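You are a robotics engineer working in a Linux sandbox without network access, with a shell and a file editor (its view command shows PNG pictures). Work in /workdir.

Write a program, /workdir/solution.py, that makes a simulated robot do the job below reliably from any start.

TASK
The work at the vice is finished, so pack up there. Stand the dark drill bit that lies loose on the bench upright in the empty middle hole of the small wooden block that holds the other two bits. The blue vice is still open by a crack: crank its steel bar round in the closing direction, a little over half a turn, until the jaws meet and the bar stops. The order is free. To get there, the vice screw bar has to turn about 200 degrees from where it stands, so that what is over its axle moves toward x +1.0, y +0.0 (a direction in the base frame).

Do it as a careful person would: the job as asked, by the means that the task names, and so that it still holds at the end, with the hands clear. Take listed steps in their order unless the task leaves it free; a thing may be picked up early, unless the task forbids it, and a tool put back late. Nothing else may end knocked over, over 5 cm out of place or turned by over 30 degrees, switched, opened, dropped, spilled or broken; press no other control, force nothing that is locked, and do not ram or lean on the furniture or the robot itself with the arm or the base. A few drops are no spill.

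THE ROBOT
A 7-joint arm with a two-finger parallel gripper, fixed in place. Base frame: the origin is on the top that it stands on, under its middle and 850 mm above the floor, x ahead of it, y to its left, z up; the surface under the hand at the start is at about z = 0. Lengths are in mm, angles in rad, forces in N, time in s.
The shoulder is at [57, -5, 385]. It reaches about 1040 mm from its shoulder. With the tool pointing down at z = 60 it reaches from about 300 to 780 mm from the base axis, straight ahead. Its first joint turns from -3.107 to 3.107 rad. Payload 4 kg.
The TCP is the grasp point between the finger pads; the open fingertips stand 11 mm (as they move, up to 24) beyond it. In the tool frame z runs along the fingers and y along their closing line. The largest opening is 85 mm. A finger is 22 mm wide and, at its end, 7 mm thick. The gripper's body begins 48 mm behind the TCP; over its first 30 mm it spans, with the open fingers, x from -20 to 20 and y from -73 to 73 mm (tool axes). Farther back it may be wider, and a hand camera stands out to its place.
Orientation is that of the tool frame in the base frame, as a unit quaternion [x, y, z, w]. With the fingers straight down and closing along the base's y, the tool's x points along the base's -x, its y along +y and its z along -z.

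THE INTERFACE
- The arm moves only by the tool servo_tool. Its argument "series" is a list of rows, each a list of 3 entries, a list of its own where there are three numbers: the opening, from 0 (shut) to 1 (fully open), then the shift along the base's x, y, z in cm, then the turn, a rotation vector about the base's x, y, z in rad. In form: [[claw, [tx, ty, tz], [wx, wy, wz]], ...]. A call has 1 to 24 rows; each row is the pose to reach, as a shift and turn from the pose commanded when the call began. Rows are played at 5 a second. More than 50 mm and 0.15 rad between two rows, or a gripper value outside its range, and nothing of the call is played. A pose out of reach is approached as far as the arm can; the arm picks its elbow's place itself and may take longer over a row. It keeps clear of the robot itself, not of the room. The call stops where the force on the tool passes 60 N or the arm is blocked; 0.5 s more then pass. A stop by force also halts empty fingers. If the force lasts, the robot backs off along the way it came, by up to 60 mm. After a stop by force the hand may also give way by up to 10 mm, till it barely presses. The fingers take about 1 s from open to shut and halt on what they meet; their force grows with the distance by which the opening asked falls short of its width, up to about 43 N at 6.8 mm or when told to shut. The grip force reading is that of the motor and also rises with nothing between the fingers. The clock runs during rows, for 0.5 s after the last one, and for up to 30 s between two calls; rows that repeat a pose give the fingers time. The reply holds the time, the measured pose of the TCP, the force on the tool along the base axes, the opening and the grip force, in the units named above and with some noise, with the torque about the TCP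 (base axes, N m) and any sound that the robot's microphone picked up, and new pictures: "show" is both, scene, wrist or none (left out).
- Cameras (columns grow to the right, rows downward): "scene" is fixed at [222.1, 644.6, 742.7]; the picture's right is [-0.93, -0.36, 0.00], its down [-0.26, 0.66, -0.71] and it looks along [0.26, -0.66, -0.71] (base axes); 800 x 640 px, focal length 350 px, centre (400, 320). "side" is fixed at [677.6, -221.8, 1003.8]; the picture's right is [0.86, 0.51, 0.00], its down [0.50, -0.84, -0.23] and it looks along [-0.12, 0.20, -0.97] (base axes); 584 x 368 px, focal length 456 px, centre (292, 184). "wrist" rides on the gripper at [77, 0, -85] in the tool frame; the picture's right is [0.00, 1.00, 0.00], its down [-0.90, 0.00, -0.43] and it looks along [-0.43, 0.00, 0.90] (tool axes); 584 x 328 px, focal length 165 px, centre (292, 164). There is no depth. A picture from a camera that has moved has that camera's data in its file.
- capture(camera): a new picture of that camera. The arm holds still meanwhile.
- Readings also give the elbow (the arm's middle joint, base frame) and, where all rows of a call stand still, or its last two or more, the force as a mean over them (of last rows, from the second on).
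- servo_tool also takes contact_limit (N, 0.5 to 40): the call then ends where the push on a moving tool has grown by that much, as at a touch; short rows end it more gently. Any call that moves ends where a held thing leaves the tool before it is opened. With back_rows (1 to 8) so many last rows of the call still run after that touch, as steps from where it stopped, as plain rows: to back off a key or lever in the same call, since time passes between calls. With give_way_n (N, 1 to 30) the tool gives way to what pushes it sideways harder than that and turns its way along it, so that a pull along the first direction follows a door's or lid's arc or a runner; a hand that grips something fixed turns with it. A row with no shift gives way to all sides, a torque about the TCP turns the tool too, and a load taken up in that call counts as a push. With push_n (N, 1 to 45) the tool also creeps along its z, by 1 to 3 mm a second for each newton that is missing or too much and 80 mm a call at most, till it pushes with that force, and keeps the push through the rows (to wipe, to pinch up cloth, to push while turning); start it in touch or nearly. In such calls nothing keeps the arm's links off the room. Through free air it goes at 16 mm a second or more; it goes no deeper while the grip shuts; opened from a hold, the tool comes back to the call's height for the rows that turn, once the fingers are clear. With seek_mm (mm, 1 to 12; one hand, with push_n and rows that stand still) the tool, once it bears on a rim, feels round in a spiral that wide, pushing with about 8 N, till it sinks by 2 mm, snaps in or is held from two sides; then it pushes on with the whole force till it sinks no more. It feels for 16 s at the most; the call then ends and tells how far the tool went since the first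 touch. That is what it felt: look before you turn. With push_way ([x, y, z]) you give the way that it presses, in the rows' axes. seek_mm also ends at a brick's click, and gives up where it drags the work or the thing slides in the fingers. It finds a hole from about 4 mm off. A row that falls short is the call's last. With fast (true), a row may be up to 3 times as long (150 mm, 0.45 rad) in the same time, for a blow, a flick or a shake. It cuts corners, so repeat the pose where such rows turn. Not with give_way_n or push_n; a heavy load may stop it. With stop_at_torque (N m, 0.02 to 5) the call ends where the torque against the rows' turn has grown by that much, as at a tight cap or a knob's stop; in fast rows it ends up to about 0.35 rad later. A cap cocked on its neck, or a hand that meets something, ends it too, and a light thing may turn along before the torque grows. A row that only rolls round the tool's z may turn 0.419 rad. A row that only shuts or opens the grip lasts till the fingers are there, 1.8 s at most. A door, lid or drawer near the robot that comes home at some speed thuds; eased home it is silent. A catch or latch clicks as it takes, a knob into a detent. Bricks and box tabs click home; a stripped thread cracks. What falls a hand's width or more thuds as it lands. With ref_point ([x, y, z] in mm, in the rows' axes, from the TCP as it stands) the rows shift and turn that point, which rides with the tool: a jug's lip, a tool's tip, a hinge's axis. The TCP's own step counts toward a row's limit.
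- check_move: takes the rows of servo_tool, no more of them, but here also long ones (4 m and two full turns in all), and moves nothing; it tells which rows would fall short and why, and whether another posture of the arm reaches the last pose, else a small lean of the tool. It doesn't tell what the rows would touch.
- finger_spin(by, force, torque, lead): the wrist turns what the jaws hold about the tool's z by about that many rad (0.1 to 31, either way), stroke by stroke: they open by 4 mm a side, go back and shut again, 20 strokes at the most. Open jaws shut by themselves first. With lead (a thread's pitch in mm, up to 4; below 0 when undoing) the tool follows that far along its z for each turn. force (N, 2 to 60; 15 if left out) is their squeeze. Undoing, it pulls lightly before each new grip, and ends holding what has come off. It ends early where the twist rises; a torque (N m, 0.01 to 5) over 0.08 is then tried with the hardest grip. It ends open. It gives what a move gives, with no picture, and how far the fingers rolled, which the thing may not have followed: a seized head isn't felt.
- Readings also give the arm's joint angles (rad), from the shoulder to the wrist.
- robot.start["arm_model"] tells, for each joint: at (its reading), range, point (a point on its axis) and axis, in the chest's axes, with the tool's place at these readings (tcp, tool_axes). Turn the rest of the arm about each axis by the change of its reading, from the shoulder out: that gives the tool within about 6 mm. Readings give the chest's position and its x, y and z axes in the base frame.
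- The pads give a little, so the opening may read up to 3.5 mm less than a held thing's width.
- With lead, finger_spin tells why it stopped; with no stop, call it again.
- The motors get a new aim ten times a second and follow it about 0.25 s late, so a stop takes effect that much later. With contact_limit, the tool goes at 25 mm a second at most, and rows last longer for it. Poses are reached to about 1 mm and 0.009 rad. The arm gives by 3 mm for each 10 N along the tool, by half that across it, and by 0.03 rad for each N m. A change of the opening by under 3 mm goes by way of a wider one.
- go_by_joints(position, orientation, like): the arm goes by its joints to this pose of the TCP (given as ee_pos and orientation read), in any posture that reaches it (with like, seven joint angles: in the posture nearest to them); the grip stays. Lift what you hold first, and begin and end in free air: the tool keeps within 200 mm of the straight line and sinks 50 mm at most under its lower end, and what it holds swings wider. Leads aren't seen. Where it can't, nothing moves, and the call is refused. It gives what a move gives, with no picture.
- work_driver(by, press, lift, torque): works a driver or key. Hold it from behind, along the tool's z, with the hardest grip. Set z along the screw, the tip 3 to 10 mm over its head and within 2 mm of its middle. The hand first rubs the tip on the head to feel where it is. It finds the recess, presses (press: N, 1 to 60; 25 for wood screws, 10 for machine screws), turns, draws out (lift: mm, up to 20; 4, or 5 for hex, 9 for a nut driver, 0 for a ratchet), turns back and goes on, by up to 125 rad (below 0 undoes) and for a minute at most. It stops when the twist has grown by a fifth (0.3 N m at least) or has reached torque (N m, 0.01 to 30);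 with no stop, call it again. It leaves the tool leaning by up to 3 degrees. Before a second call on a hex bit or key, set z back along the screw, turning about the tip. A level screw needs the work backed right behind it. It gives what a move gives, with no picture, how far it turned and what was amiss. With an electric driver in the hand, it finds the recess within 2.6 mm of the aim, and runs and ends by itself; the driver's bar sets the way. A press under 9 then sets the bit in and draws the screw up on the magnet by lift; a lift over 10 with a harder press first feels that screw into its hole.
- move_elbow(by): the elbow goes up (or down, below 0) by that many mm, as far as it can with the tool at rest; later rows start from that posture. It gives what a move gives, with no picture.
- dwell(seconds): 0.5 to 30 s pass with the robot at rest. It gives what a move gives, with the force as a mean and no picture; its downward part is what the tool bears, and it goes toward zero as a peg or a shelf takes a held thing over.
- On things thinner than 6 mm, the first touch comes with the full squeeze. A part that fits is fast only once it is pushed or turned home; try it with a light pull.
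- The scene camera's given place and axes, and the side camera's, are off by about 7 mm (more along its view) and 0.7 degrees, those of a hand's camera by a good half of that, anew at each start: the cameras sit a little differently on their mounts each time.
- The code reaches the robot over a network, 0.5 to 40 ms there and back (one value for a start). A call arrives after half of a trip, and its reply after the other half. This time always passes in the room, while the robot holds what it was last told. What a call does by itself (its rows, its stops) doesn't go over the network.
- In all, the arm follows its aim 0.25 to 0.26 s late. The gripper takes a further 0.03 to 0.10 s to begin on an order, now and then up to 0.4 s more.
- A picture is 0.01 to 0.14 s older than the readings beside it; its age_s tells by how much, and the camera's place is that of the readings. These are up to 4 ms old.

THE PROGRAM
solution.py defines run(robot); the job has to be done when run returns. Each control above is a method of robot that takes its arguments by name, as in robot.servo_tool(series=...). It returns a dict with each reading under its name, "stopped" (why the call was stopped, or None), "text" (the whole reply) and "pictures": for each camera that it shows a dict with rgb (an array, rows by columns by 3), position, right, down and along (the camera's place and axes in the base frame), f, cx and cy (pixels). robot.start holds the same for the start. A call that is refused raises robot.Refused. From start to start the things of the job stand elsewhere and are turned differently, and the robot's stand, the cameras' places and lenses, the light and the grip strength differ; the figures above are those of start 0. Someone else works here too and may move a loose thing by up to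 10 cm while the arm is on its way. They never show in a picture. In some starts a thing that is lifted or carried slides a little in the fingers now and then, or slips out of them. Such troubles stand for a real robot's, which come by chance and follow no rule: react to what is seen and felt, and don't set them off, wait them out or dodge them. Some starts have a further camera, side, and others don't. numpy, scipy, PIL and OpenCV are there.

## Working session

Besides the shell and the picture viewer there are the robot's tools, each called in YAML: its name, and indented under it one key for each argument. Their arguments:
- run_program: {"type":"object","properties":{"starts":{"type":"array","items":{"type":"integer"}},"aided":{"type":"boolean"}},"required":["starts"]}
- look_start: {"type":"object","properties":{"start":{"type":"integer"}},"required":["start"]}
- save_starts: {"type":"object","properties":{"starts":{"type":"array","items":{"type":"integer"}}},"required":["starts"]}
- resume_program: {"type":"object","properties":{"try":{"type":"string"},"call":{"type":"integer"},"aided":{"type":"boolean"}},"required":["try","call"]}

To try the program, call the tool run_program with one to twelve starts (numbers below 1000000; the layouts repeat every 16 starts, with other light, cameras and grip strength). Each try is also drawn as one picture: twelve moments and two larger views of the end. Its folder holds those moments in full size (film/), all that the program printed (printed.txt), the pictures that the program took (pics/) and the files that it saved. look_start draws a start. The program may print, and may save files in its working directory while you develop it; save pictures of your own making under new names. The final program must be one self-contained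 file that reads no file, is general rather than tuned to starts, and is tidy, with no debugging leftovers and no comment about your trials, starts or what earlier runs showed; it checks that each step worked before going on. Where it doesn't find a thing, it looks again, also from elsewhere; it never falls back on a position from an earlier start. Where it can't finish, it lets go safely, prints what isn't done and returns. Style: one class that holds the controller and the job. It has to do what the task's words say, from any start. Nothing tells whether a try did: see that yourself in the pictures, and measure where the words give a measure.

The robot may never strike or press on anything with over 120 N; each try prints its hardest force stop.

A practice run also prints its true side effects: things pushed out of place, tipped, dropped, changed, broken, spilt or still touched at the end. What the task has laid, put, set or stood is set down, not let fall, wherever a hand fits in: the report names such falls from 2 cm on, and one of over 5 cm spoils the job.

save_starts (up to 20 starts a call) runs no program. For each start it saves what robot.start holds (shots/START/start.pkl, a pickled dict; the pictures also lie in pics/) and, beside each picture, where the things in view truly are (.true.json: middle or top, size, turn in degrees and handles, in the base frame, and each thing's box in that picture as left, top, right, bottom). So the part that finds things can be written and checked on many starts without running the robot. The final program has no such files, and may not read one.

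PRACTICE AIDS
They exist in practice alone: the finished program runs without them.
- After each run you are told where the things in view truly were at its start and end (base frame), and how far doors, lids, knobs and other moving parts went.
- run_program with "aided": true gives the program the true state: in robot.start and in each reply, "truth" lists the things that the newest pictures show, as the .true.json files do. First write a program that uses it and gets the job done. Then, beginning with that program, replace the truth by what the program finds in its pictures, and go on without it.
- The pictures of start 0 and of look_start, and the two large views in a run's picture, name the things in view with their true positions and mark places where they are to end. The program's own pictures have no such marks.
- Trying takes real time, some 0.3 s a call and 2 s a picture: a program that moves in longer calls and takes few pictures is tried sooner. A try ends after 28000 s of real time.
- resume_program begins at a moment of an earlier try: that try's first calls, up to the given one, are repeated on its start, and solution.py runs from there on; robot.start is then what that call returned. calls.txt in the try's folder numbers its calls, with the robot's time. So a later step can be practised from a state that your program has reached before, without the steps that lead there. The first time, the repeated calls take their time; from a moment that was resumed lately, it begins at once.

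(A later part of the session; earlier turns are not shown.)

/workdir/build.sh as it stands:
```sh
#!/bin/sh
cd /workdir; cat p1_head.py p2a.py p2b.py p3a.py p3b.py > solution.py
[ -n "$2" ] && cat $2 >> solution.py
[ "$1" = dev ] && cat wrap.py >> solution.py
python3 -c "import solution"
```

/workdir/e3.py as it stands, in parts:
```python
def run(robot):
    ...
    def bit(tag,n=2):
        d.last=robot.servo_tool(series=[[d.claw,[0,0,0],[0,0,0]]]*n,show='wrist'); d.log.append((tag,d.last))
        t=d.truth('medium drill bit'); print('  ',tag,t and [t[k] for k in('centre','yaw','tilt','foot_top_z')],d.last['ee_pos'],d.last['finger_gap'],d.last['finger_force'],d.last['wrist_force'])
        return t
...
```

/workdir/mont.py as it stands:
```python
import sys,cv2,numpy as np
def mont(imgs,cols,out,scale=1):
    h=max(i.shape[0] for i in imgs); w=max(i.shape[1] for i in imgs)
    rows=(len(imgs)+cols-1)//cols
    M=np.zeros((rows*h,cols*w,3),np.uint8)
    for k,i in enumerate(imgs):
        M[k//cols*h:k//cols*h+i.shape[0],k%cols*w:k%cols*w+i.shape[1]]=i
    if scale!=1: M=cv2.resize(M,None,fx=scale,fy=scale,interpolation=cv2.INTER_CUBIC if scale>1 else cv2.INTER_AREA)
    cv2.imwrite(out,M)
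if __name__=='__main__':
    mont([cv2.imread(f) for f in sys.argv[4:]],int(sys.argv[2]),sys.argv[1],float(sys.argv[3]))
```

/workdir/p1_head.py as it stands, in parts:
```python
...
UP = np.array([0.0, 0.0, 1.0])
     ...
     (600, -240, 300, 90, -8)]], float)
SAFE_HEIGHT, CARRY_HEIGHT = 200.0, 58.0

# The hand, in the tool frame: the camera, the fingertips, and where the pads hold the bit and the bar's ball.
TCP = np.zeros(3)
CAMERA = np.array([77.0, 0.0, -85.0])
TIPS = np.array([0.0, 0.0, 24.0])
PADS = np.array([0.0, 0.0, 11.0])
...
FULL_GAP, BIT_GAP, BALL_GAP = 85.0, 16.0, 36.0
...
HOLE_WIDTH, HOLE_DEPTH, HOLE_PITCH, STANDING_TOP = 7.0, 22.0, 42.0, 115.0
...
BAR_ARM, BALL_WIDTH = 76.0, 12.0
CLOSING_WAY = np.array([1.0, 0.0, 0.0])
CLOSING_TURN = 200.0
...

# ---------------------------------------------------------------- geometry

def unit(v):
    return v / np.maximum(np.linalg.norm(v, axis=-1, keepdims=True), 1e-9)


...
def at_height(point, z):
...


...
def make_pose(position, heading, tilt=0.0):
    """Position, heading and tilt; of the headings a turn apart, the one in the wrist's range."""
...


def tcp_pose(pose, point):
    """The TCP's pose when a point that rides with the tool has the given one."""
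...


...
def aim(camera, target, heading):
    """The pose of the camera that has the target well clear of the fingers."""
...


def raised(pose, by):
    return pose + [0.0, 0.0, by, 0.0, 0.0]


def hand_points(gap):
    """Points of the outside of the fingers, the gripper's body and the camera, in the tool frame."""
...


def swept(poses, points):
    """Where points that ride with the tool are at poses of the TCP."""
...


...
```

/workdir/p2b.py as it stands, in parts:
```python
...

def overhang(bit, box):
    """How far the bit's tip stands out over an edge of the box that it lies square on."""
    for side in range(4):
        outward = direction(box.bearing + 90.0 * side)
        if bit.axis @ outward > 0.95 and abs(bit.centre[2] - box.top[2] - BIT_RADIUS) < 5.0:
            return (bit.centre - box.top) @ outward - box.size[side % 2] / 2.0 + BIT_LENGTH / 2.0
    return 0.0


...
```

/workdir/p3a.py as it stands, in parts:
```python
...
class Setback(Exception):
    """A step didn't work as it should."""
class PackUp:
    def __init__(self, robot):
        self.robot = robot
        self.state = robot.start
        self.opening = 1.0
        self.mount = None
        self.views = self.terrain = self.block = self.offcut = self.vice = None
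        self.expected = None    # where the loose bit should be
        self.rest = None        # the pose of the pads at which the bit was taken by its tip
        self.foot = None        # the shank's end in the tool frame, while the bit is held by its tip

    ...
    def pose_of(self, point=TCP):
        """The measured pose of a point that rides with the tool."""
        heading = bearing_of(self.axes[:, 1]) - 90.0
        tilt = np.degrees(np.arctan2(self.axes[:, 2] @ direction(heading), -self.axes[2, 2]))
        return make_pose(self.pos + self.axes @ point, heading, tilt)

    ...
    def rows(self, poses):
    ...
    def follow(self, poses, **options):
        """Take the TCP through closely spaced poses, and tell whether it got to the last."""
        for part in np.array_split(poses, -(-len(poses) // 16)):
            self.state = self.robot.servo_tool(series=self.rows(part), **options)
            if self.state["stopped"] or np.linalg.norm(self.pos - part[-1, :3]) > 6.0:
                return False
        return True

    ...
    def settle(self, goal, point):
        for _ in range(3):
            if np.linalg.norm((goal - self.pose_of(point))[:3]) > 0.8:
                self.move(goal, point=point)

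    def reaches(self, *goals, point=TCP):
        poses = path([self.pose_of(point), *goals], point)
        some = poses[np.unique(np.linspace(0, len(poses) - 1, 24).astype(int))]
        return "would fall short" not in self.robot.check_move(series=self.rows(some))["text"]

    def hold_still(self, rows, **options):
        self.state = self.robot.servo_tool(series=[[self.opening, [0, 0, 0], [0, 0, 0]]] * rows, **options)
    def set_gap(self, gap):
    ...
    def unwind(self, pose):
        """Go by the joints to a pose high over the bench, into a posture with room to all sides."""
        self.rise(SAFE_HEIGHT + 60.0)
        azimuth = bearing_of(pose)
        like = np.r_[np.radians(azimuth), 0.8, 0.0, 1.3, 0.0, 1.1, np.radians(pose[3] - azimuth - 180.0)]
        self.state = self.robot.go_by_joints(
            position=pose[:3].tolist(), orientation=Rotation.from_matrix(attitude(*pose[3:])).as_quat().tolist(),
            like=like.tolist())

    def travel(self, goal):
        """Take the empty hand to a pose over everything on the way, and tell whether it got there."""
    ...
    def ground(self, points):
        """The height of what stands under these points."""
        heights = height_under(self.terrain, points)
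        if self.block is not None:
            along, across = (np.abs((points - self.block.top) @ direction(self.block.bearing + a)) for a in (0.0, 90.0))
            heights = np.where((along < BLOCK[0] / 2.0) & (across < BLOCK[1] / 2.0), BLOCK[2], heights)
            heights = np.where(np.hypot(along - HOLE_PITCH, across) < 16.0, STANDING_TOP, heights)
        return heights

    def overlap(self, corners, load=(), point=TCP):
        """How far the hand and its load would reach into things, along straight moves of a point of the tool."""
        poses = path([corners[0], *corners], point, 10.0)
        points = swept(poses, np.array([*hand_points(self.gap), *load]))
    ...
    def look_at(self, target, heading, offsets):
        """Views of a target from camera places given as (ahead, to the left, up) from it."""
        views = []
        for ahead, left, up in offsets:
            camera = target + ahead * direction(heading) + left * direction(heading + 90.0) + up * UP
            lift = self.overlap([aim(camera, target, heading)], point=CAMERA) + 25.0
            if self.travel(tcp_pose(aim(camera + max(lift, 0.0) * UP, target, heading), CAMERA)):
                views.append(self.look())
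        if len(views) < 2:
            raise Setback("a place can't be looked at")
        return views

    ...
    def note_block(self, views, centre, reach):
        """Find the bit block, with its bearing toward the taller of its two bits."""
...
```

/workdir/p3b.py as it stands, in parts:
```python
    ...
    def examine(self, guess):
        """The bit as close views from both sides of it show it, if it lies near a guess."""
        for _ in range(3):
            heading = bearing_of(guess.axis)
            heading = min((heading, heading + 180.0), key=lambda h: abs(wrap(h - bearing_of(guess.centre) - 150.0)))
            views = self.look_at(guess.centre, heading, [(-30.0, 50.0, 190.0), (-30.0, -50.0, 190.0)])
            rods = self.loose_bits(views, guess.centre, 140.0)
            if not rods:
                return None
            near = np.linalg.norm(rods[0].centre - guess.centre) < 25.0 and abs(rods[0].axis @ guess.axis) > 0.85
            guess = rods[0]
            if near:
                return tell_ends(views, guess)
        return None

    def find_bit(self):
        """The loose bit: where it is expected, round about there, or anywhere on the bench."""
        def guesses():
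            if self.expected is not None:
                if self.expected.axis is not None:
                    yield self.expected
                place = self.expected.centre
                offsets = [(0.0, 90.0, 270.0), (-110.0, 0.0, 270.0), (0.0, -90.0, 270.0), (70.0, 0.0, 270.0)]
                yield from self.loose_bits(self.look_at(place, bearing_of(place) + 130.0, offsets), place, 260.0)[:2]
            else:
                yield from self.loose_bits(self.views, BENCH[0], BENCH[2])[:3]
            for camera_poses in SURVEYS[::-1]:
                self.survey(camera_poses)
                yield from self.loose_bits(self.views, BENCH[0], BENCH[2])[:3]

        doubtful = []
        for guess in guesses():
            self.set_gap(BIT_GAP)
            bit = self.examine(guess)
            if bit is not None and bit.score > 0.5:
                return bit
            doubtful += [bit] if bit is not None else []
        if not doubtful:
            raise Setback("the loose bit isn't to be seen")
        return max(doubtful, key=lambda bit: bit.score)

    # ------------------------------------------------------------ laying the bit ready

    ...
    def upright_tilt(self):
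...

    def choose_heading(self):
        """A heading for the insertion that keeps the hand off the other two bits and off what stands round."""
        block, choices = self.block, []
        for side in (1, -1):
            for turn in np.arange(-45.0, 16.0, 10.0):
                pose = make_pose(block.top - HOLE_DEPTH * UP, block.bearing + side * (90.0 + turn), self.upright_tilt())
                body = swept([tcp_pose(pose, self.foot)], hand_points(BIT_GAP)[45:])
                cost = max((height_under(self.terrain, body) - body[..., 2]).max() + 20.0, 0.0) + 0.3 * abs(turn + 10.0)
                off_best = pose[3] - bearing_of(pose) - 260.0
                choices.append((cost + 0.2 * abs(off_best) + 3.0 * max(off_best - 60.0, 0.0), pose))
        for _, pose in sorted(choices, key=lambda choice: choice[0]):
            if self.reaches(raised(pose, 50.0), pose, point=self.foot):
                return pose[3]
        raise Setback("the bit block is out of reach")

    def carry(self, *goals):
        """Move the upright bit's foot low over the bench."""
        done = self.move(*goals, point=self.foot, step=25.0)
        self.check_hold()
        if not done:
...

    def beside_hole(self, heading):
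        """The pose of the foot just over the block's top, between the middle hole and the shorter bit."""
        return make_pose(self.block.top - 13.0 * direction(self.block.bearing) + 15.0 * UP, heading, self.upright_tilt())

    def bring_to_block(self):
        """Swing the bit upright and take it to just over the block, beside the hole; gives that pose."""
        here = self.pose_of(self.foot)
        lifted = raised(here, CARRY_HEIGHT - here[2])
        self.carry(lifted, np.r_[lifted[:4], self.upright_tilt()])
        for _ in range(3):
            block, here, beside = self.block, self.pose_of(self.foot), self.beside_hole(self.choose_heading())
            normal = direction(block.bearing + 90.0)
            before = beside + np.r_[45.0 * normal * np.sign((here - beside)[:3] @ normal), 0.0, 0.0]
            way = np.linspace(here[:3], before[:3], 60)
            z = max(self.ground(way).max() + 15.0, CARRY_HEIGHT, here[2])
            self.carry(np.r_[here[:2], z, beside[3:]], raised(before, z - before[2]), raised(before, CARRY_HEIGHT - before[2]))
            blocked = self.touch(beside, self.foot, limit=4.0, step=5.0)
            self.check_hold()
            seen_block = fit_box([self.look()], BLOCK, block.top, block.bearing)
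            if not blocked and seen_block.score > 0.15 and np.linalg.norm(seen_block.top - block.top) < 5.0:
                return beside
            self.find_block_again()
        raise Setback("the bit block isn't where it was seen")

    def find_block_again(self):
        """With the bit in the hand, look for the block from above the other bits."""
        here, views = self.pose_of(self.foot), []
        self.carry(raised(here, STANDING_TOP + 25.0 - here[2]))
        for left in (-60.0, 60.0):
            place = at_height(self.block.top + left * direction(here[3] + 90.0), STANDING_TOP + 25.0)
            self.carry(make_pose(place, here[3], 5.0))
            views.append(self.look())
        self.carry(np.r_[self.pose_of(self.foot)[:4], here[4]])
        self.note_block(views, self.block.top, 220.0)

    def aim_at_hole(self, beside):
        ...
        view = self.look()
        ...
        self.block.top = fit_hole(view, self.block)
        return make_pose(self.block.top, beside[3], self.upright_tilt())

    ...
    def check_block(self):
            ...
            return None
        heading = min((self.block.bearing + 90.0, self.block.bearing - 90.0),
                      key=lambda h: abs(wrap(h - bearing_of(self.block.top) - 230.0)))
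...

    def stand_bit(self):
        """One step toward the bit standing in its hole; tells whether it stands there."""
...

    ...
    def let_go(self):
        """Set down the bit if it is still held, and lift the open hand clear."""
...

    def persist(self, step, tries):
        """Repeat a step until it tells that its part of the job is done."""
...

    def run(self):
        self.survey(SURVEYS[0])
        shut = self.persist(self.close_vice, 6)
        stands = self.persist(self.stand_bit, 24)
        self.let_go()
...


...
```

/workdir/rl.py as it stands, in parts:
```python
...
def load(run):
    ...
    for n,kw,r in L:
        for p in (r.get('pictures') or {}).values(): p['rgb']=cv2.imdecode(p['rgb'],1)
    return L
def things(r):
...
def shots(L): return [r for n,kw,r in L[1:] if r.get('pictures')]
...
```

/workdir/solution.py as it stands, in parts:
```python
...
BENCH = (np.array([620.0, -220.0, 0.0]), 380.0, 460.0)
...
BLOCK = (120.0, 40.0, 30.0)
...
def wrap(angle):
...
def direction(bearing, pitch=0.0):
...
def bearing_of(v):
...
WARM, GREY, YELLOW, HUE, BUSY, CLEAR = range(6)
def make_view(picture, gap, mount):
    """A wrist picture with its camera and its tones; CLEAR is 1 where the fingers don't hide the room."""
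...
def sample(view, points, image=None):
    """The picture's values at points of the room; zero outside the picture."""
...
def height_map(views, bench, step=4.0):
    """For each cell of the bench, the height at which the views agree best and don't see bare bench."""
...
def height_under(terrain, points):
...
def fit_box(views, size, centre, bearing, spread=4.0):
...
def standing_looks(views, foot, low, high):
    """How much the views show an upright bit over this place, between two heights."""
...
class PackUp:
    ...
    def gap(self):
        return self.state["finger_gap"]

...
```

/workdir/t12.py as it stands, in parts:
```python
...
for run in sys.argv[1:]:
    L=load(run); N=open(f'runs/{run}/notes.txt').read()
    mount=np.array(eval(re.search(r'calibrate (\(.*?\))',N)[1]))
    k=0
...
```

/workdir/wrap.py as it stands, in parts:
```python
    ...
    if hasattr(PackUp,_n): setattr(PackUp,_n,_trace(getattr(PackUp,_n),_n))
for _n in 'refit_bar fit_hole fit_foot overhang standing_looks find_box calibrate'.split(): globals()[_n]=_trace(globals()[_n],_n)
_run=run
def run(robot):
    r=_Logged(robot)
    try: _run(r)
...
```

View /workdir/v/a.png

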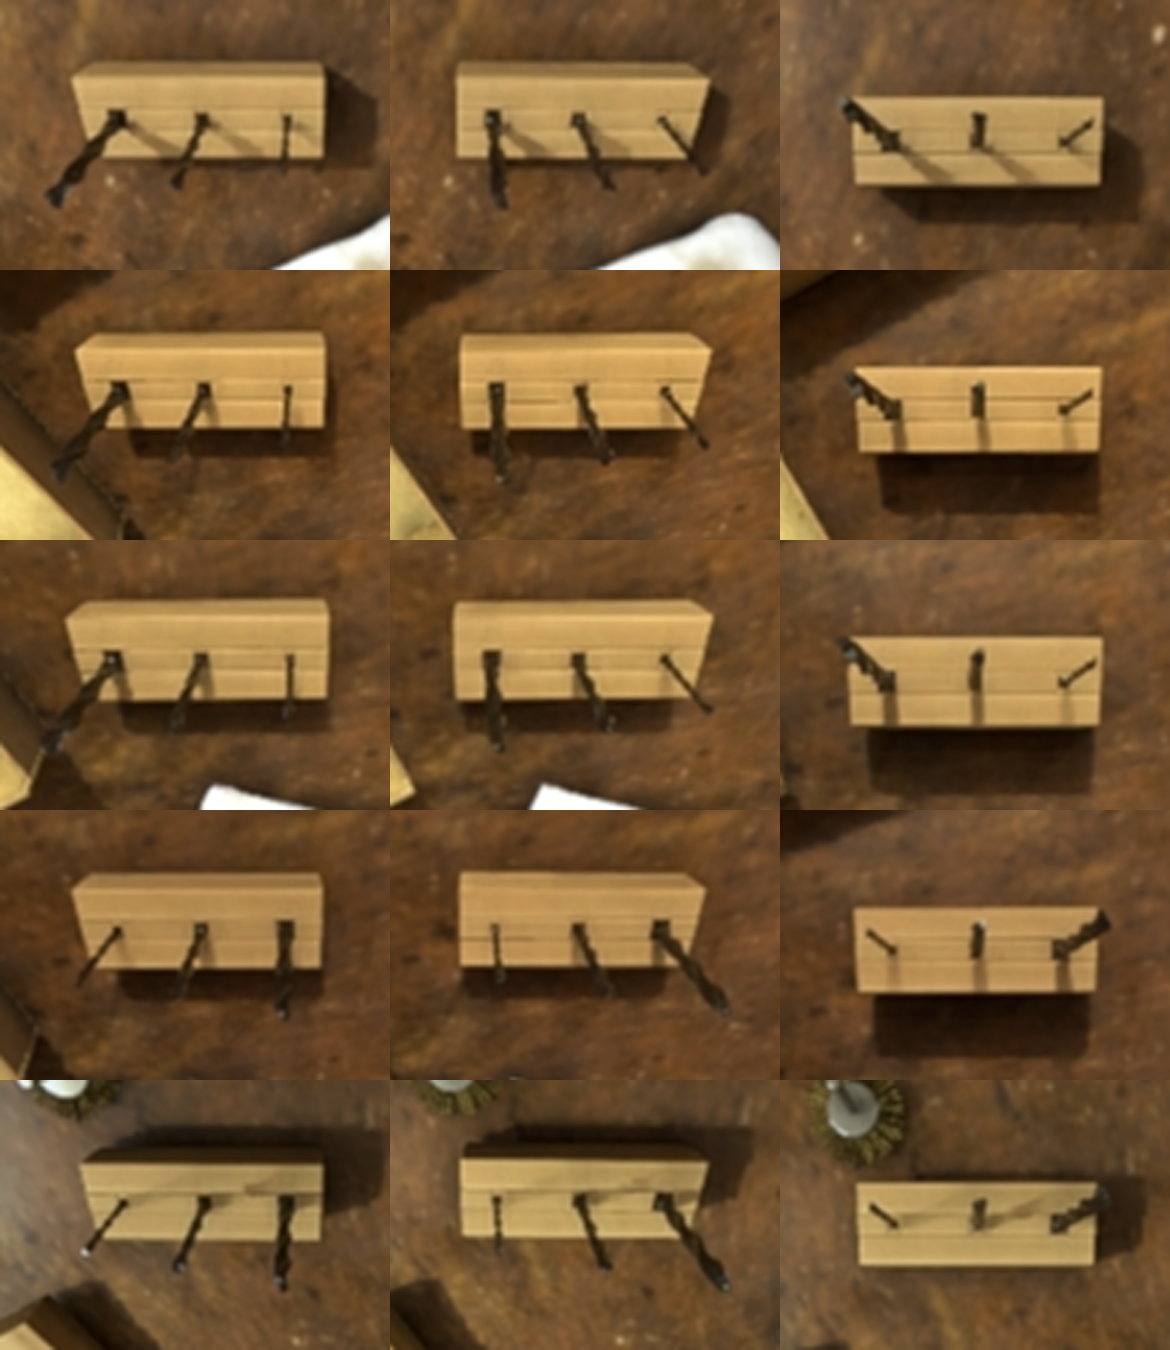

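```bash
cd /workdir && cat > t13.py <<'EOF'
from rl import *
from solution import *
import pickle,json,glob
S=pickle.load(open('/tmp/S.pkl','rb'))
for o in S:
    views=[make_view(p,g,o['mount']) for p,g in o['pics']]
    b=fit_box(views,BLOCK,np.array(o['block']['centre']),o['block']['yaw'],1.0)
    print(o['run'][-2:],o['end'],int(o['st']),[round(standing_looks([v],b.top,lo,hi),2) for lo,hi in((45,65),) for v in views[:2]],round(standing_looks(views[2:],b.top,70,98),2),round(standing_looks(views[:2],b.top,45,65),2),end=' | ')
print()
L=load('016_start2'); am=L[0][2]['arm_model']
print({k:(v if k not in('joints',) else [(j['range'],j['point']) for j in v]) for k,v in am.items()} if isinstance(am,dict) else am)
for s in range(16):
    T={}
    for f in glob.glob(f'shots/{s}/**/*.true.json',recursive=True):
        t=json.load(open(f)); t=t.get('things',t) if isinstance(t,dict) else t
        T.update({x['name']:x for x in t})
    k=T.get('drill bit block') or T.get('bit block slot')
    if not k: print(s,list(T)[:3]); continue
    c=k.get('centre') or k['top']; az=bearing_of(c)
    print(s,c[:2],'r',round(np.hypot(*c[:2])),'thick-az',round(wrap(k['yaw']-az)))
EOF
python3 t13.py
```

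```text
t0 123 0 [np.float64(0.02), np.float64(-0.01)] 0.07 -0.01 | t0 166 0 [np.float64(0.01), np.float64(0.01)] 0.07 0.02 | t0 228 0 [np.float64(0.04), np.float64(0.02)] 0.08 0.03 | t0 288 1 [np.float64(0.3), np.float64(0.34)] 0.43 0.39 | t6 128 0 [np.float64(-0.0), np.float64(-0.03)] 0.26 -0.02 | t6 174 0 [np.float64(0.01), np.float64(-0.02)] 0.24 -0.01 | t6 225 1 [np.float64(0.24), np.float64(0.37)] 0.54 0.35 | t6 456 1 [np.float64(0.27), np.float64(0.4)] 0.53 0.38 | t9 127 0 [np.float64(0.02), np.float64(-0.02)] 0.07 -0.01 | t9 171 0 [np.float64(0.0), np.float64(-0.02)] 0.07 -0.02 | t9 225 1 [np.float64(0.28), np.float64(0.41)] 0.48 0.33 | t3 127 0 [np.float64(0.01), np.float64(0.02)] 0.11 0.01 | t3 170 0 [np.float64(0.01), np.float64(-0.02)] 0.09 -0.01 | t3 211 0 [np.float64(0.01), np.float64(-0.01)] 0.1 -0.01 | t3 268 0 [np.float64(0.01), np.float64(-0.02)] 0.08 -0.0 | t3 328 0 [np.float64(0.01), np.float64(-0.01)] 0.12 -0.01 | t3 371 0 [np.float64(0.23), np.float64(-0.09)] -0.13 0.07 | t3 433 0 [np.float64(0.01), np.float64(-0.0)] 0.09 -0.0 | t3 476 0 [np.float64(0.03), np.float64(-0.02)] 0.09 0.01 | t3 528 1 [np.float64(0.22), np.float64(0.36)] 0.57 0.28 | t5 171 0 [np.float64(0.02), np.float64(0.02)] 0.11 0.02 | t5 214 0 [np.float64(0.02), np.float64(0.03)] 0.13 0.02 | t5 295 1 [np.float64(0.34), np.float64(0.31)] 0.41 0.39 | 
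{'at': [0.36425, 0.72536, 0.81629, 1.50622, -0.55693, 1.15349, -2.58693], 'range': [[-3.05433, 3.05433], [-2.19911, 2.19911], [-3.05433, 3.05433], [0.03491, 2.53073], [-3.05433, 3.05433], [-2.04204, 2.04204], [-3.05433, 3.05433]], 'point': [[60.0, 0.0, -128.3], [61.9, -5.0, 0.0], [194.6, 38.7, 157.5], [326.7, 93.8, 311.8], [490.3, -1.3, 224.3], [572.7, -52.2, 181.4], [572.8, -52.1, 13.9]], 'axis': [[0.0, 0.0, 1.0], [-0.3562, 0.9344, 0.0], [-0.6199, -0.2363, -0.7483], [0.2654, 0.8343, -0.4833], [-0.777, 0.4818, 0.4051], [0.527, 0.8499, -0.0001], [-0.0001, 0.0001, 1.0]], 'slides': [False, False, False, False, False, False, False], 'tcp': [572.8, -52.1, -128.1], 'tool_axes': [[-1.0, 0.0005, -0.0001], [0.0005, 1.0, -0.0001], [0.0001, -0.0001, -1.0]]}
0 [574.0, -346.0] r 670 thick-az 148
1 [533.0, -261.0] r 593 thick-az 167
2 [689.0, -494.0] r 848 thick-az 44
3 [467.0, -305.0] r 558 thick-az 19
4 [488.0, -264.0] r 555 thick-az -136
5 [618.0, -313.0] r 693 thick-az -88
6 [437.0, -287.0] r 523 thick-az -170
7 [612.0, -453.0] r 761 thick-az -83
8 [541.0, -292.0] r 615 thick-az -142
9 [445.0, -325.0] r 551 thick-az -161
10 [531.0, -310.0] r 615 thick-az -64
11 [670.0, -414.0] r 788 thick-az -35
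12 [484.0, -303.0] r 571 thick-az 33
13 [478.0, -276.0] r 552 thick-az -53
14 [475.0, -353.0] r 592 thick-az -168
15 [592.0, -340.0] r 683 thick-az 49
```

```bash
cd /workdir && cat > fs.py <<'EOF'
from rl import *
import sys
for run in sys.argv[1:]:
    L=pickle.load(open(sorted(glob.glob(f'runs/{run}'))[-1]+'/log.pkl','rb'))
    for i,(n,kw,r) in enumerate(L):
        s=r.get('stopped')
        if s and 'contact_limit' not in kw and 'held thing' not in s:
            print(run,i,n,r['ee_pos'],r['orientation'],r['wrist_force'],np.round(r['joint angles'],1),s[:150])
EOF
python3 fs.py 016_start3 016_start6 016_start0 016_start9 | head -20; python3 sn.py 016_start0 120 300 turn_ball,touch,unwind,overhang,choose_rest,let_go,find_box,fit_foot,fit_hole,standing_looks,loose_bits | cut -c1-170
```

```text
016_start3 1714 servo_tool [708.7, 143.6, 149.3] [0.996, 0.087, -0.008, 0.002] [0.4, 0.7, 0.9] [ 0.1  1.2 -0.5  0.8  0.5  1.3 -0.2] stopped in row 5: the force on the tool passed its limit at 60 N (the readings are from after the stop); the commanded pose is now the measured one
#123 check_block False  | p(499.5,-382.4,178.6,206.5,-14.6) g15.6 q6=0.8  T:[651, -28, 3] 180.0 90
#141 examine {centre=(650.5,-27.7,1.5) axis=(-0.04,1.00,0.02) score=0.68}  | p(698.2,18.3,107.4,92.2,0.97) g15.6 q6=1.0  T:[651, -28, 3] 180.0 90
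#141 choose_pinch [(649.9,-12.8,1.8,92.2,0.00) 1 15.00 0.00]  | p(698.2,18.3,107.4,92.2,0.97) g15.6 q6=1.0  T:[651, -28, 3] 180.0 90
#150 lay_ready !Setback("the bit isn't in the fingers")  | p(602.4,-46.8,81,92.8,-0.17) g0.1 q6=0.7 sr 8: the held thi T:[652, -40, 3] 5.0 90
#166 check_block False  | p(499.7,-383.6,179.2,206.6,-15.1) g16.3 q6=0.8  T:[652, -40, 3] 5.0 90
#200 examine {centre=(650.8,-37.9,2.4) axis=(-0.13,0.99,-0.01) score=0.57}  | p(694.7,16.8,108.7,96.6,0.90) g16.3 q6=1.1  T:[652, -40, 3] 5.0 90
#200 choose_pinch [(648.8,-23,2.3,97.5,0.00) 1 15.00 0.00]  | p(694.7,16.8,108.7,96.6,0.90) g16.3 q6=1.1  T:[652, -40, 3] 5.0 90
#214 lay_ready None  | p(540.4,-88.5,89,94.1,-0.17) g16.0 q6=0.6  T:[542, -105, 38] 5.0 90
#228 check_block False  | p(499.7,-382.9,178.8,206.3,-14.5) g16.0 q6=0.8  T:[542, -105, 38] 5.0 90
#246 examine {centre=(541,-103,37.3) axis=(-0.09,0.99,0.09) score=0.70}  | p(588.9,-52.3,144.2,94,1.1) g16.0 q6=0.9  T:[542, -105, 38] 5.0 90
#253 take_by_tip None  | p(537.6,-61.8,45.2,95.3,-49.6) g5.8 q6=0.6  T:[542, -105, 38] 7.0 91
#262 choose_heading 41.36  | p(547.3,-156.2,147.4,95.5,40.1) g5.8 q6=1.4  T:[546, -149, 104] -62.0 1
#266 bring_to_block (579.4,-357.6,45,41.4,40.3)  | p(573.6,-362.1,133,41.4,40.1) g5.8 q6=1.2  T:[579, -357, 89] -116.0 1
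#268 aim_at_hole (574.1,-345.4,30,41.4,39.3)  | p(573.8,-362.1,120.6,41.4,40.1) g5.8 q6=1.2  T:[579, -357, 77] -116.0 1
#271 probe True  | p(569.5,-351.3,98.5,41.4,39.6) g5.8 q6=1.1  T:[574, -347, 55] -116.0 1
#273 insert None  | p(540.4,-376.7,143.7,41.5,39.4) g16.4 q6=1.2  T:[573, -347, 55] -116.0 0
#288 check_block True  | p(499.9,-382.9,177.4,206.8,-14.8) g16.4 q6=0.9  T:[573, -347, 55] -116.0 0
```

```bash
cd /workdir && cat > t14.py <<'EOF'
from rl import *
from solution import *
import re
ims=[]
for run in ('016_start6','016_start0'):
    L=load(run); N=open(f'runs/{run}/notes.txt').read()
    mount=np.array(eval(re.search(r'calibrate (\(.*?\))',N)[1]))
    views=[make_view(r['pictures']['wrist'],r['finger_gap'],mount) for r in shots(L)[:9]]
    H=height_map(views,BENCH)
    im=cv2.applyColorMap((H.heights*1.5).astype('uint8'),cv2.COLORMAP_JET); im=cv2.resize(im,None,fx=3,fy=3,interpolation=cv2.INTER_NEAREST)
    T={}
    for r in shots(L)[:9]: T.update(things(r))
    for n,t in T.items():
        if 'size' in t and 'centre' in t and len(t['size'])==3:
            c=np.array(t['centre']); P=[c+a*t['size'][0]/2*direction(t['yaw'])+b*t['size'][1]/2*direction(t['yaw']+90) for a,b in((1,1),(1,-1),(-1,-1),(-1,1))]
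            q=((np.array(P)[:,:2]-H.origin)/4*3).astype(np.int32); cv2.polylines(im,[q],True,(255,255,255),1)
            cv2.putText(im,str(int(t['foot_top_z'][1])),tuple(q.mean(0).astype(int)),0,.4,(255,255,255))
    ims.append(im[::-1].copy() if 0 else im)
    if run=='016_start6': cv2.imwrite('v/b.png',cv2.resize(views[1].rgb.astype('uint8')[...,::-1],None,fx=1.5,fy=1.5)); print(T['cardboard box lid'])
from mont import mont
mont(ims,2,'v/a.png')
EOF
python3 t14.py
```

```text
{'name': 'cardboard box lid', 'centre': [215.0, -248.0, 76.0], 'size': [258.0, 219.0, 80.0], 'yaw': -175.0, 'tilt': 17, 'foot_top_z': [0.0, 152.0]}
```

View /workdir/v/a.png

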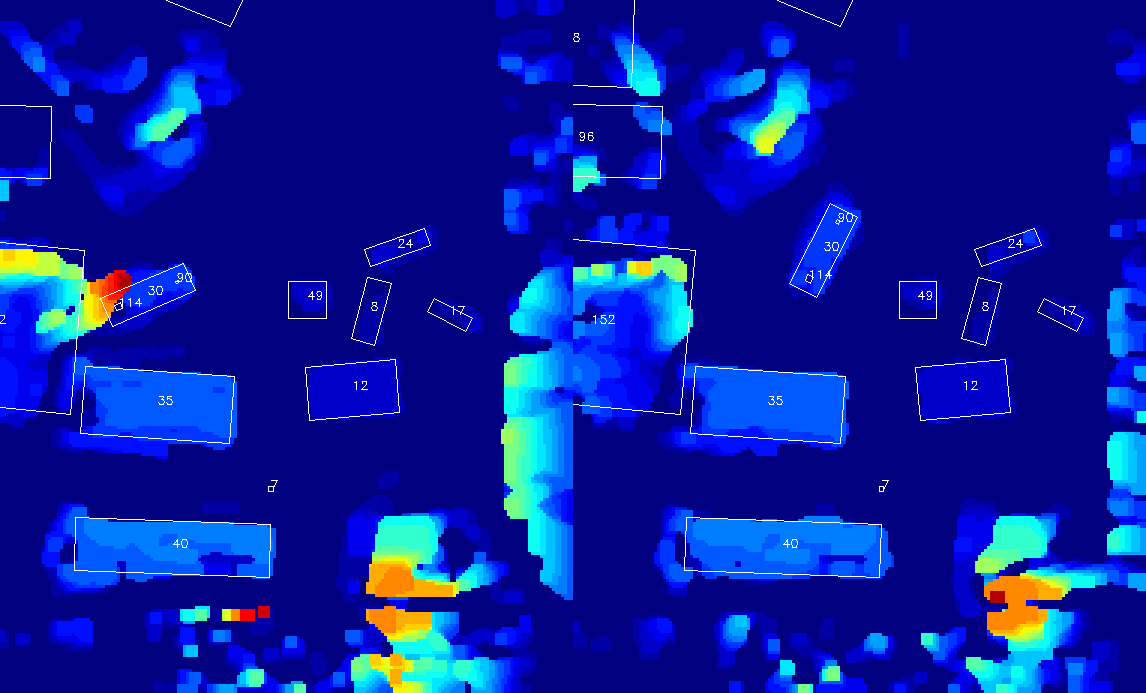

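View /workdir/v/b.png

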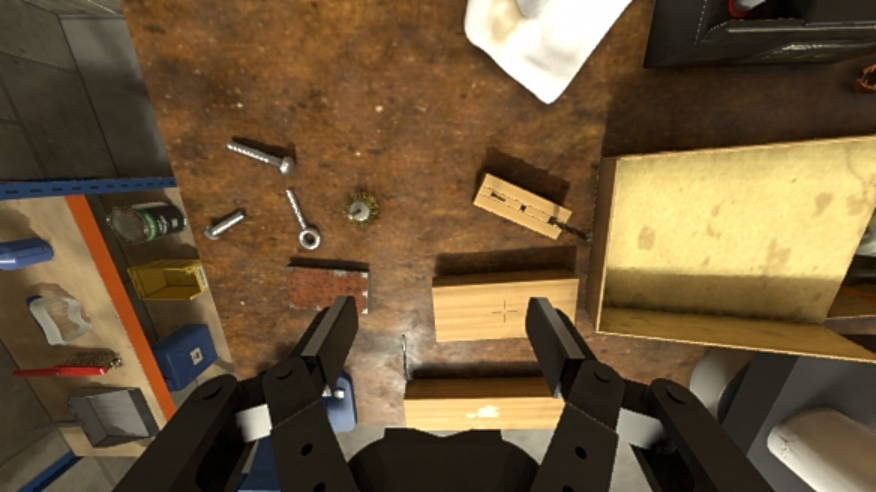

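```bash
cd /workdir && python3 - <<'EOF'
def sub(f,a,b,cnt=1):
    s=open(f).read(); assert s.count(a)>=1,(f,a); open(f,'w').write(s.replace(a,b))
def between(f,a,b,new):
    s=open(f).read(); i=s.index(a); j=s.index(b,i); open(f,'w').write(s[:i]+new+s[j:])

sub('p1_head.py','''SAFE_HEIGHT, CARRY_HEIGHT = 200.0, 58.0
''','''SAFE_HEIGHT, CARRY_HEIGHT = 200.0, 58.0

# The arm: its shoulder, and how far from that the wrist gets with some ease.
SHOULDER, WRIST_REACH = np.array([60.0, 0.0, 385.0]), 710.0
''')
sub('p1_head.py','''CAMERA = np.array([77.0, 0.0, -85.0])
''','''WRIST = np.array([0.0, 0.0, -310.0])
CAMERA = np.array([77.0, 0.0, -85.0])
''')
sub('p1_head.py','in the tool frame: the camera,','in the tool frame: wrist, camera,')
sub('p1_head.py','the fingertips, and where','fingertips, and where')
sub('p1_head.py','''def raised(pose, by):''','''def overreach(pose, point):
    """How much too far from the shoulder the wrist is when a point of the tool has this pose."""
    return np.linalg.norm(tcp_pose(pose, point - WRIST)[:3] - SHOULDER) - WRIST_REACH


def raised(pose, by):''')
sub('p1_head.py','''CLOSING_WAY = np''','''VICE = (190.0, 260.0, 130.0)
CLOSING_WAY = np''')

sub('p2b.py','''def overhang(bit, box):''','''def hole_filled(view, block):
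    """Whether a dark stripe leaves the middle hole across the block's top, the way an upright bit would."""
    away = unit(at_height(block.top - view.pos, 0.0))
    stripe = block.top + np.outer(np.linspace(7.0, 15.0, 7), away)
    cuts = sample(view, stripe[:, None] + np.outer([-7.0, -2.0, -1.0, 0.0, 1.0, 2.0, 7.0], np.cross(UP, away)))[..., GREY]
    return np.median(cuts[:, [0, -1]].max(1) - cuts[:, 1:-1].min(1)) > 0.55


def overhang(bit, box):''')

f='p3a.py'
sub(f,'''        self.opening = 1.0
''','''        self.opening = 1.0
        self.heading = 180.0    # as last asked for, with its whole turns
''')
sub(f,'''        return make_pose(self.pos + self.axes @ point, heading, tilt)''','''        return np.r_[self.pos + self.axes @ point, self.heading + wrap(heading - self.heading), tilt]''')
sub(f,'''            self.state = self.robot.servo_tool(series=self.rows(part), **options)
''','''            self.state, self.heading = self.robot.servo_tool(series=self.rows(part), **options), part[-1, 3]
''')
sub(f,'''            like=like.tolist())
''','''            like=like.tolist())
        self.heading = pose[3]
''')
sub(f,'''            heights = np.where(np.hypot(along - HOLE_PITCH, across) < 16.0, STANDING_TOP, heights)
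''','''            heights = np.where(np.hypot(along - HOLE_PITCH, across) < 16.0, STANDING_TOP, heights)
        if self.vice is not None:
            along, axle = ((points - self.vice.hub) @ direction(self.vice.bearing + a) for a in (0.0, 90.0))
            body = (np.abs(along) < VICE[0] / 2.0) & (np.abs(self.vice.side * axle + 25.0 + VICE[1] / 2.0) < VICE[1] / 2.0)
            heights = np.where(body, np.maximum(heights, VICE[2]), heights)
''')
sub(f,'''            lift = self.overlap([aim''','''            while overreach(aim(camera, target, heading), CAMERA) > -15.0:
                camera = camera + 15.0 * unit(at_height(SHOULDER - camera, 0.0))
            lift = self.overlap([aim''')

f='p3b.py'
sub(f,"[(-30.0, 50.0, 190.0), (-30.0, -50.0, 190.0)]","[(-30.0, 50.0, 200.0), (-30.0, -50.0, 200.0)]")
between(f,'        doubtful = []','    # ------------------------------------------------------------ laying','''        for guess in guesses():
            self.set_gap(BIT_GAP)
            bit = self.examine(guess)
            if bit is not None and bit.score > 0.48:
                return bit
        raise Setback("the loose bit isn't to be seen")

''')
between(f,'    def choose_heading','    def carry','''    def beside_hole(self, heading):
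        """The pose of the foot just over the block's top, where it doesn't hide the middle hole."""
        aside = direction(heading + 90.0)
        place = self.block.top - 12.0 * aside * np.sign(aside @ direction(self.block.bearing)) + 15.0 * UP
        return np.r_[place, heading, self.upright_tilt()]

    def route_to(self, beside):
        """Poses of the foot that lead to the block's side, clear of its two bits."""
        here, normal = self.pose_of(self.foot), direction(self.block.bearing + 90.0)
        before = np.r_[self.block.top + 45.0 * normal * np.sign((here[:3] - self.block.top) @ normal), beside[3:]]
        z = max(self.ground(np.linspace(here[:3], before[:3], 60)).max() + 15.0, CARRY_HEIGHT, here[2])
        low = max(self.ground(np.linspace(before[:3], beside[:3], 9)).max() + 15.0, CARRY_HEIGHT)
        return [raised(here, z - here[2]), np.r_[here[:2], z, beside[3:]], raised(before, z - before[2]),
                raised(before, min(low, z) - before[2])]

    def choose_heading(self):
        """A heading for the insertion that is within reach and doesn't lean the hand over the taller bit."""
        block, choices = self.block, []
        azimuth = bearing_of(block.top)
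        for turn in np.r_[20.0:101.0:10.0, -20.0:-101.0:-10.0]:
            for heading in azimuth + (block.bearing + turn - azimuth) % 360.0 + np.array([-360.0, 0.0, 360.0]):
                seated = np.r_[block.top - HOLE_DEPTH * UP, heading, self.upright_tilt()]
                body = swept([tcp_pose(seated, self.foot)], hand_points(BIT_GAP))
                cost = max((height_under(self.terrain, body) - body[..., 2]).max() + 20.0, 0.0)
                cost += 0.3 * abs(abs(turn) - 75.0) + 0.2 * abs(abs(heading - azimuth - 180.0) - 90.0)
                cost += 2.0 * max(overreach(seated, self.foot) + 15.0, 0.0) + 0.02 * abs(heading - self.heading)
                if abs(heading - azimuth - 180.0) < 230.0:
                    choices.append((cost, seated))
        for _, seated in sorted(choices, key=lambda choice: choice[0]):
            beside = self.beside_hole(seated[3])
            if self.reaches(*self.route_to(beside), beside, seated, point=self.foot):
                return seated[3]
        raise Setback("the bit block is out of reach")

''')
between(f,'''    def beside_hole(self, heading):
        """The pose of the foot just over the block's top, between''','    def bring_to_block','')
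between(f,'            block, here, beside = self','            blocked = self.touch','''            block, beside = self.block, self.beside_hole(self.choose_heading())
            self.carry(*self.route_to(beside))
''')
sub(f,"self.carry(make_pose(place, here[3], 5.0))","self.carry(np.r_[place, here[3], 5.0])")
sub(f,"return make_pose(self.block.top, beside[3], self.upright_tilt())","return np.r_[self.block.top, beside[3], self.upright_tilt()]")
between(f,'        heading = min((self.block.bearing + 90.0','    def stand_bit','''        for _ in range(3):
            place = self.block.top
            views = self.look_at(place, bearing_of(place) + 170.0, [(50.0, 55.0, 250.0), (50.0, -55.0, 250.0)])
            if not self.note_block(views, place, 220.0):
                break
            if np.linalg.norm(self.block.top - place) < 15.0:
                return all(hole_filled(view, self.block) for view in views)
        return None

''')
between(f,'    def persist','    def run(self)','''    def persist(self, step, seconds):
        """Repeat a step, for some time at most, until it tells that its part of the job is done."""
        deadline, setbacks = self.state["t"] + seconds, 0
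        while self.state["t"] < deadline and setbacks < 20:
            try:
                if step():
                    return True
            except (Setback, self.robot.Refused) as trouble:
                print(f"Trying again: {trouble}.")
                setbacks += 1
                self.let_go()
        return False

''')
sub(f,"self.persist(self.close_vice, 6)","self.persist(self.close_vice, VICE_PATIENCE)")
sub(f,"self.persist(self.stand_bit, 24)","self.persist(self.stand_bit, BIT_PATIENCE)")
sub('p1_head.py','''

# ---------------------------------------------------------------- geometry''','''
# How many seconds each part of the job is kept at.
VICE_PATIENCE, BIT_PATIENCE = 400.0, 1800.0


# ---------------------------------------------------------------- geometry''')
sub('wrap.py',"_run=run\n","_run=run\nVICE_PATIENCE,BIT_PATIENCE=200.,600.\n")
sub('wrap.py',"overhang standing_looks","overhang hole_filled standing_looks")
EOF
./build.sh; cat > t13.py <<'EOF'
from rl import *
from solution import *
import pickle
S=pickle.load(open('/tmp/S.pkl','rb'))
def hf(view, block):
    away = unit(at_height(block.top - view.pos, 0.0))
    stripe = block.top + np.outer(np.linspace(7.0, 15.0, 7), away)
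    cuts = sample(view, stripe[:, None] + np.outer([-7.0, -2.0, -1.0, 0.0, 1.0, 2.0, 7.0], np.cross(UP, away)))[..., GREY]
    return float(np.median(cuts[:, [0, -1]].max(1) - cuts[:, 1:-1].min(1)))
for o in S:
    views=[make_view(p,g,o['mount']) for p,g in o['pics']]
    b=fit_box(views,BLOCK,np.array(o['block']['centre']),o['block']['yaw'],1.0)
    print(int(o['st']),[round(hf(v,b),2) for v in views],end=' | ')
EOF
python3 t13.py; sed -n '/def choose_heading/,/def find_block_again/p' p3b.py | tail -28
```

```text
0 [0.04, 0.04, 0.01] | 0 [0.05, 0.04, 0.01] | 0 [0.05, 0.04, 0.01] | 1 [1.31, 1.08, 1.36] | 0 [0.05, 0.04, 0.01] | 0 [0.06, 0.04, 0.01] | 1 [1.23, 1.35, 1.04] | 1 [1.33, 1.38, 0.6] | 0 [0.06, 0.05, 0.01] | 0 [0.04, 0.03, 0.0] | 1 [1.16, 1.24, 1.13] | 0 [0.02, 0.03, 0.0] | 0 [0.03, 0.02, 0.01] | 0 [0.03, 0.02, 0.01] | 0 [0.05, 0.05, 0.01] | 0 [0.04, 0.05, 0.01] | 0 [1.45, 0.08, 0.05] | 0 [0.03, 0.0, 0.02] | 0 [0.02, 0.03, 0.0] | 1 [1.27, 1.19, 1.18] | 0 [0.03, 0.03, 0.02] | 0 [0.02, 0.04, 0.02] | 1 [1.51, 1.26, 0.91] |             if self.reaches(*self.route_to(beside), beside, seated, point=self.foot):
                return seated[3]
        raise Setback("the bit block is out of reach")

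    def carry(self, *goals):
        """Move the upright bit's foot low over the bench."""
        done = self.move(*goals, point=self.foot, step=25.0)
        self.check_hold()
        if not done:
            raise Setback("the way with the bit is blocked")

    def bring_to_block(self):
        """Swing the bit upright and take it to just over the block, beside the hole; gives that pose."""
        here = self.pose_of(self.foot)
        lifted = raised(here, CARRY_HEIGHT - here[2])
        self.carry(lifted, np.r_[lifted[:4], self.upright_tilt()])
        for _ in range(3):
            block, beside = self.block, self.beside_hole(self.choose_heading())
            self.carry(*self.route_to(beside))
            blocked = self.touch(beside, self.foot, limit=4.0, step=5.0)
            self.check_hold()
            seen_block = fit_box([self.look()], BLOCK, block.top, block.bearing)
            if not blocked and seen_block.score > 0.15 and np.linalg.norm(seen_block.top - block.top) < 5.0:
                return beside
            self.find_block_again()
        raise Setback("the bit block isn't where it was seen")

    def find_block_again(self):
```

```bash
cd /workdir && ./build.sh dev
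```

```text
(no output)
```

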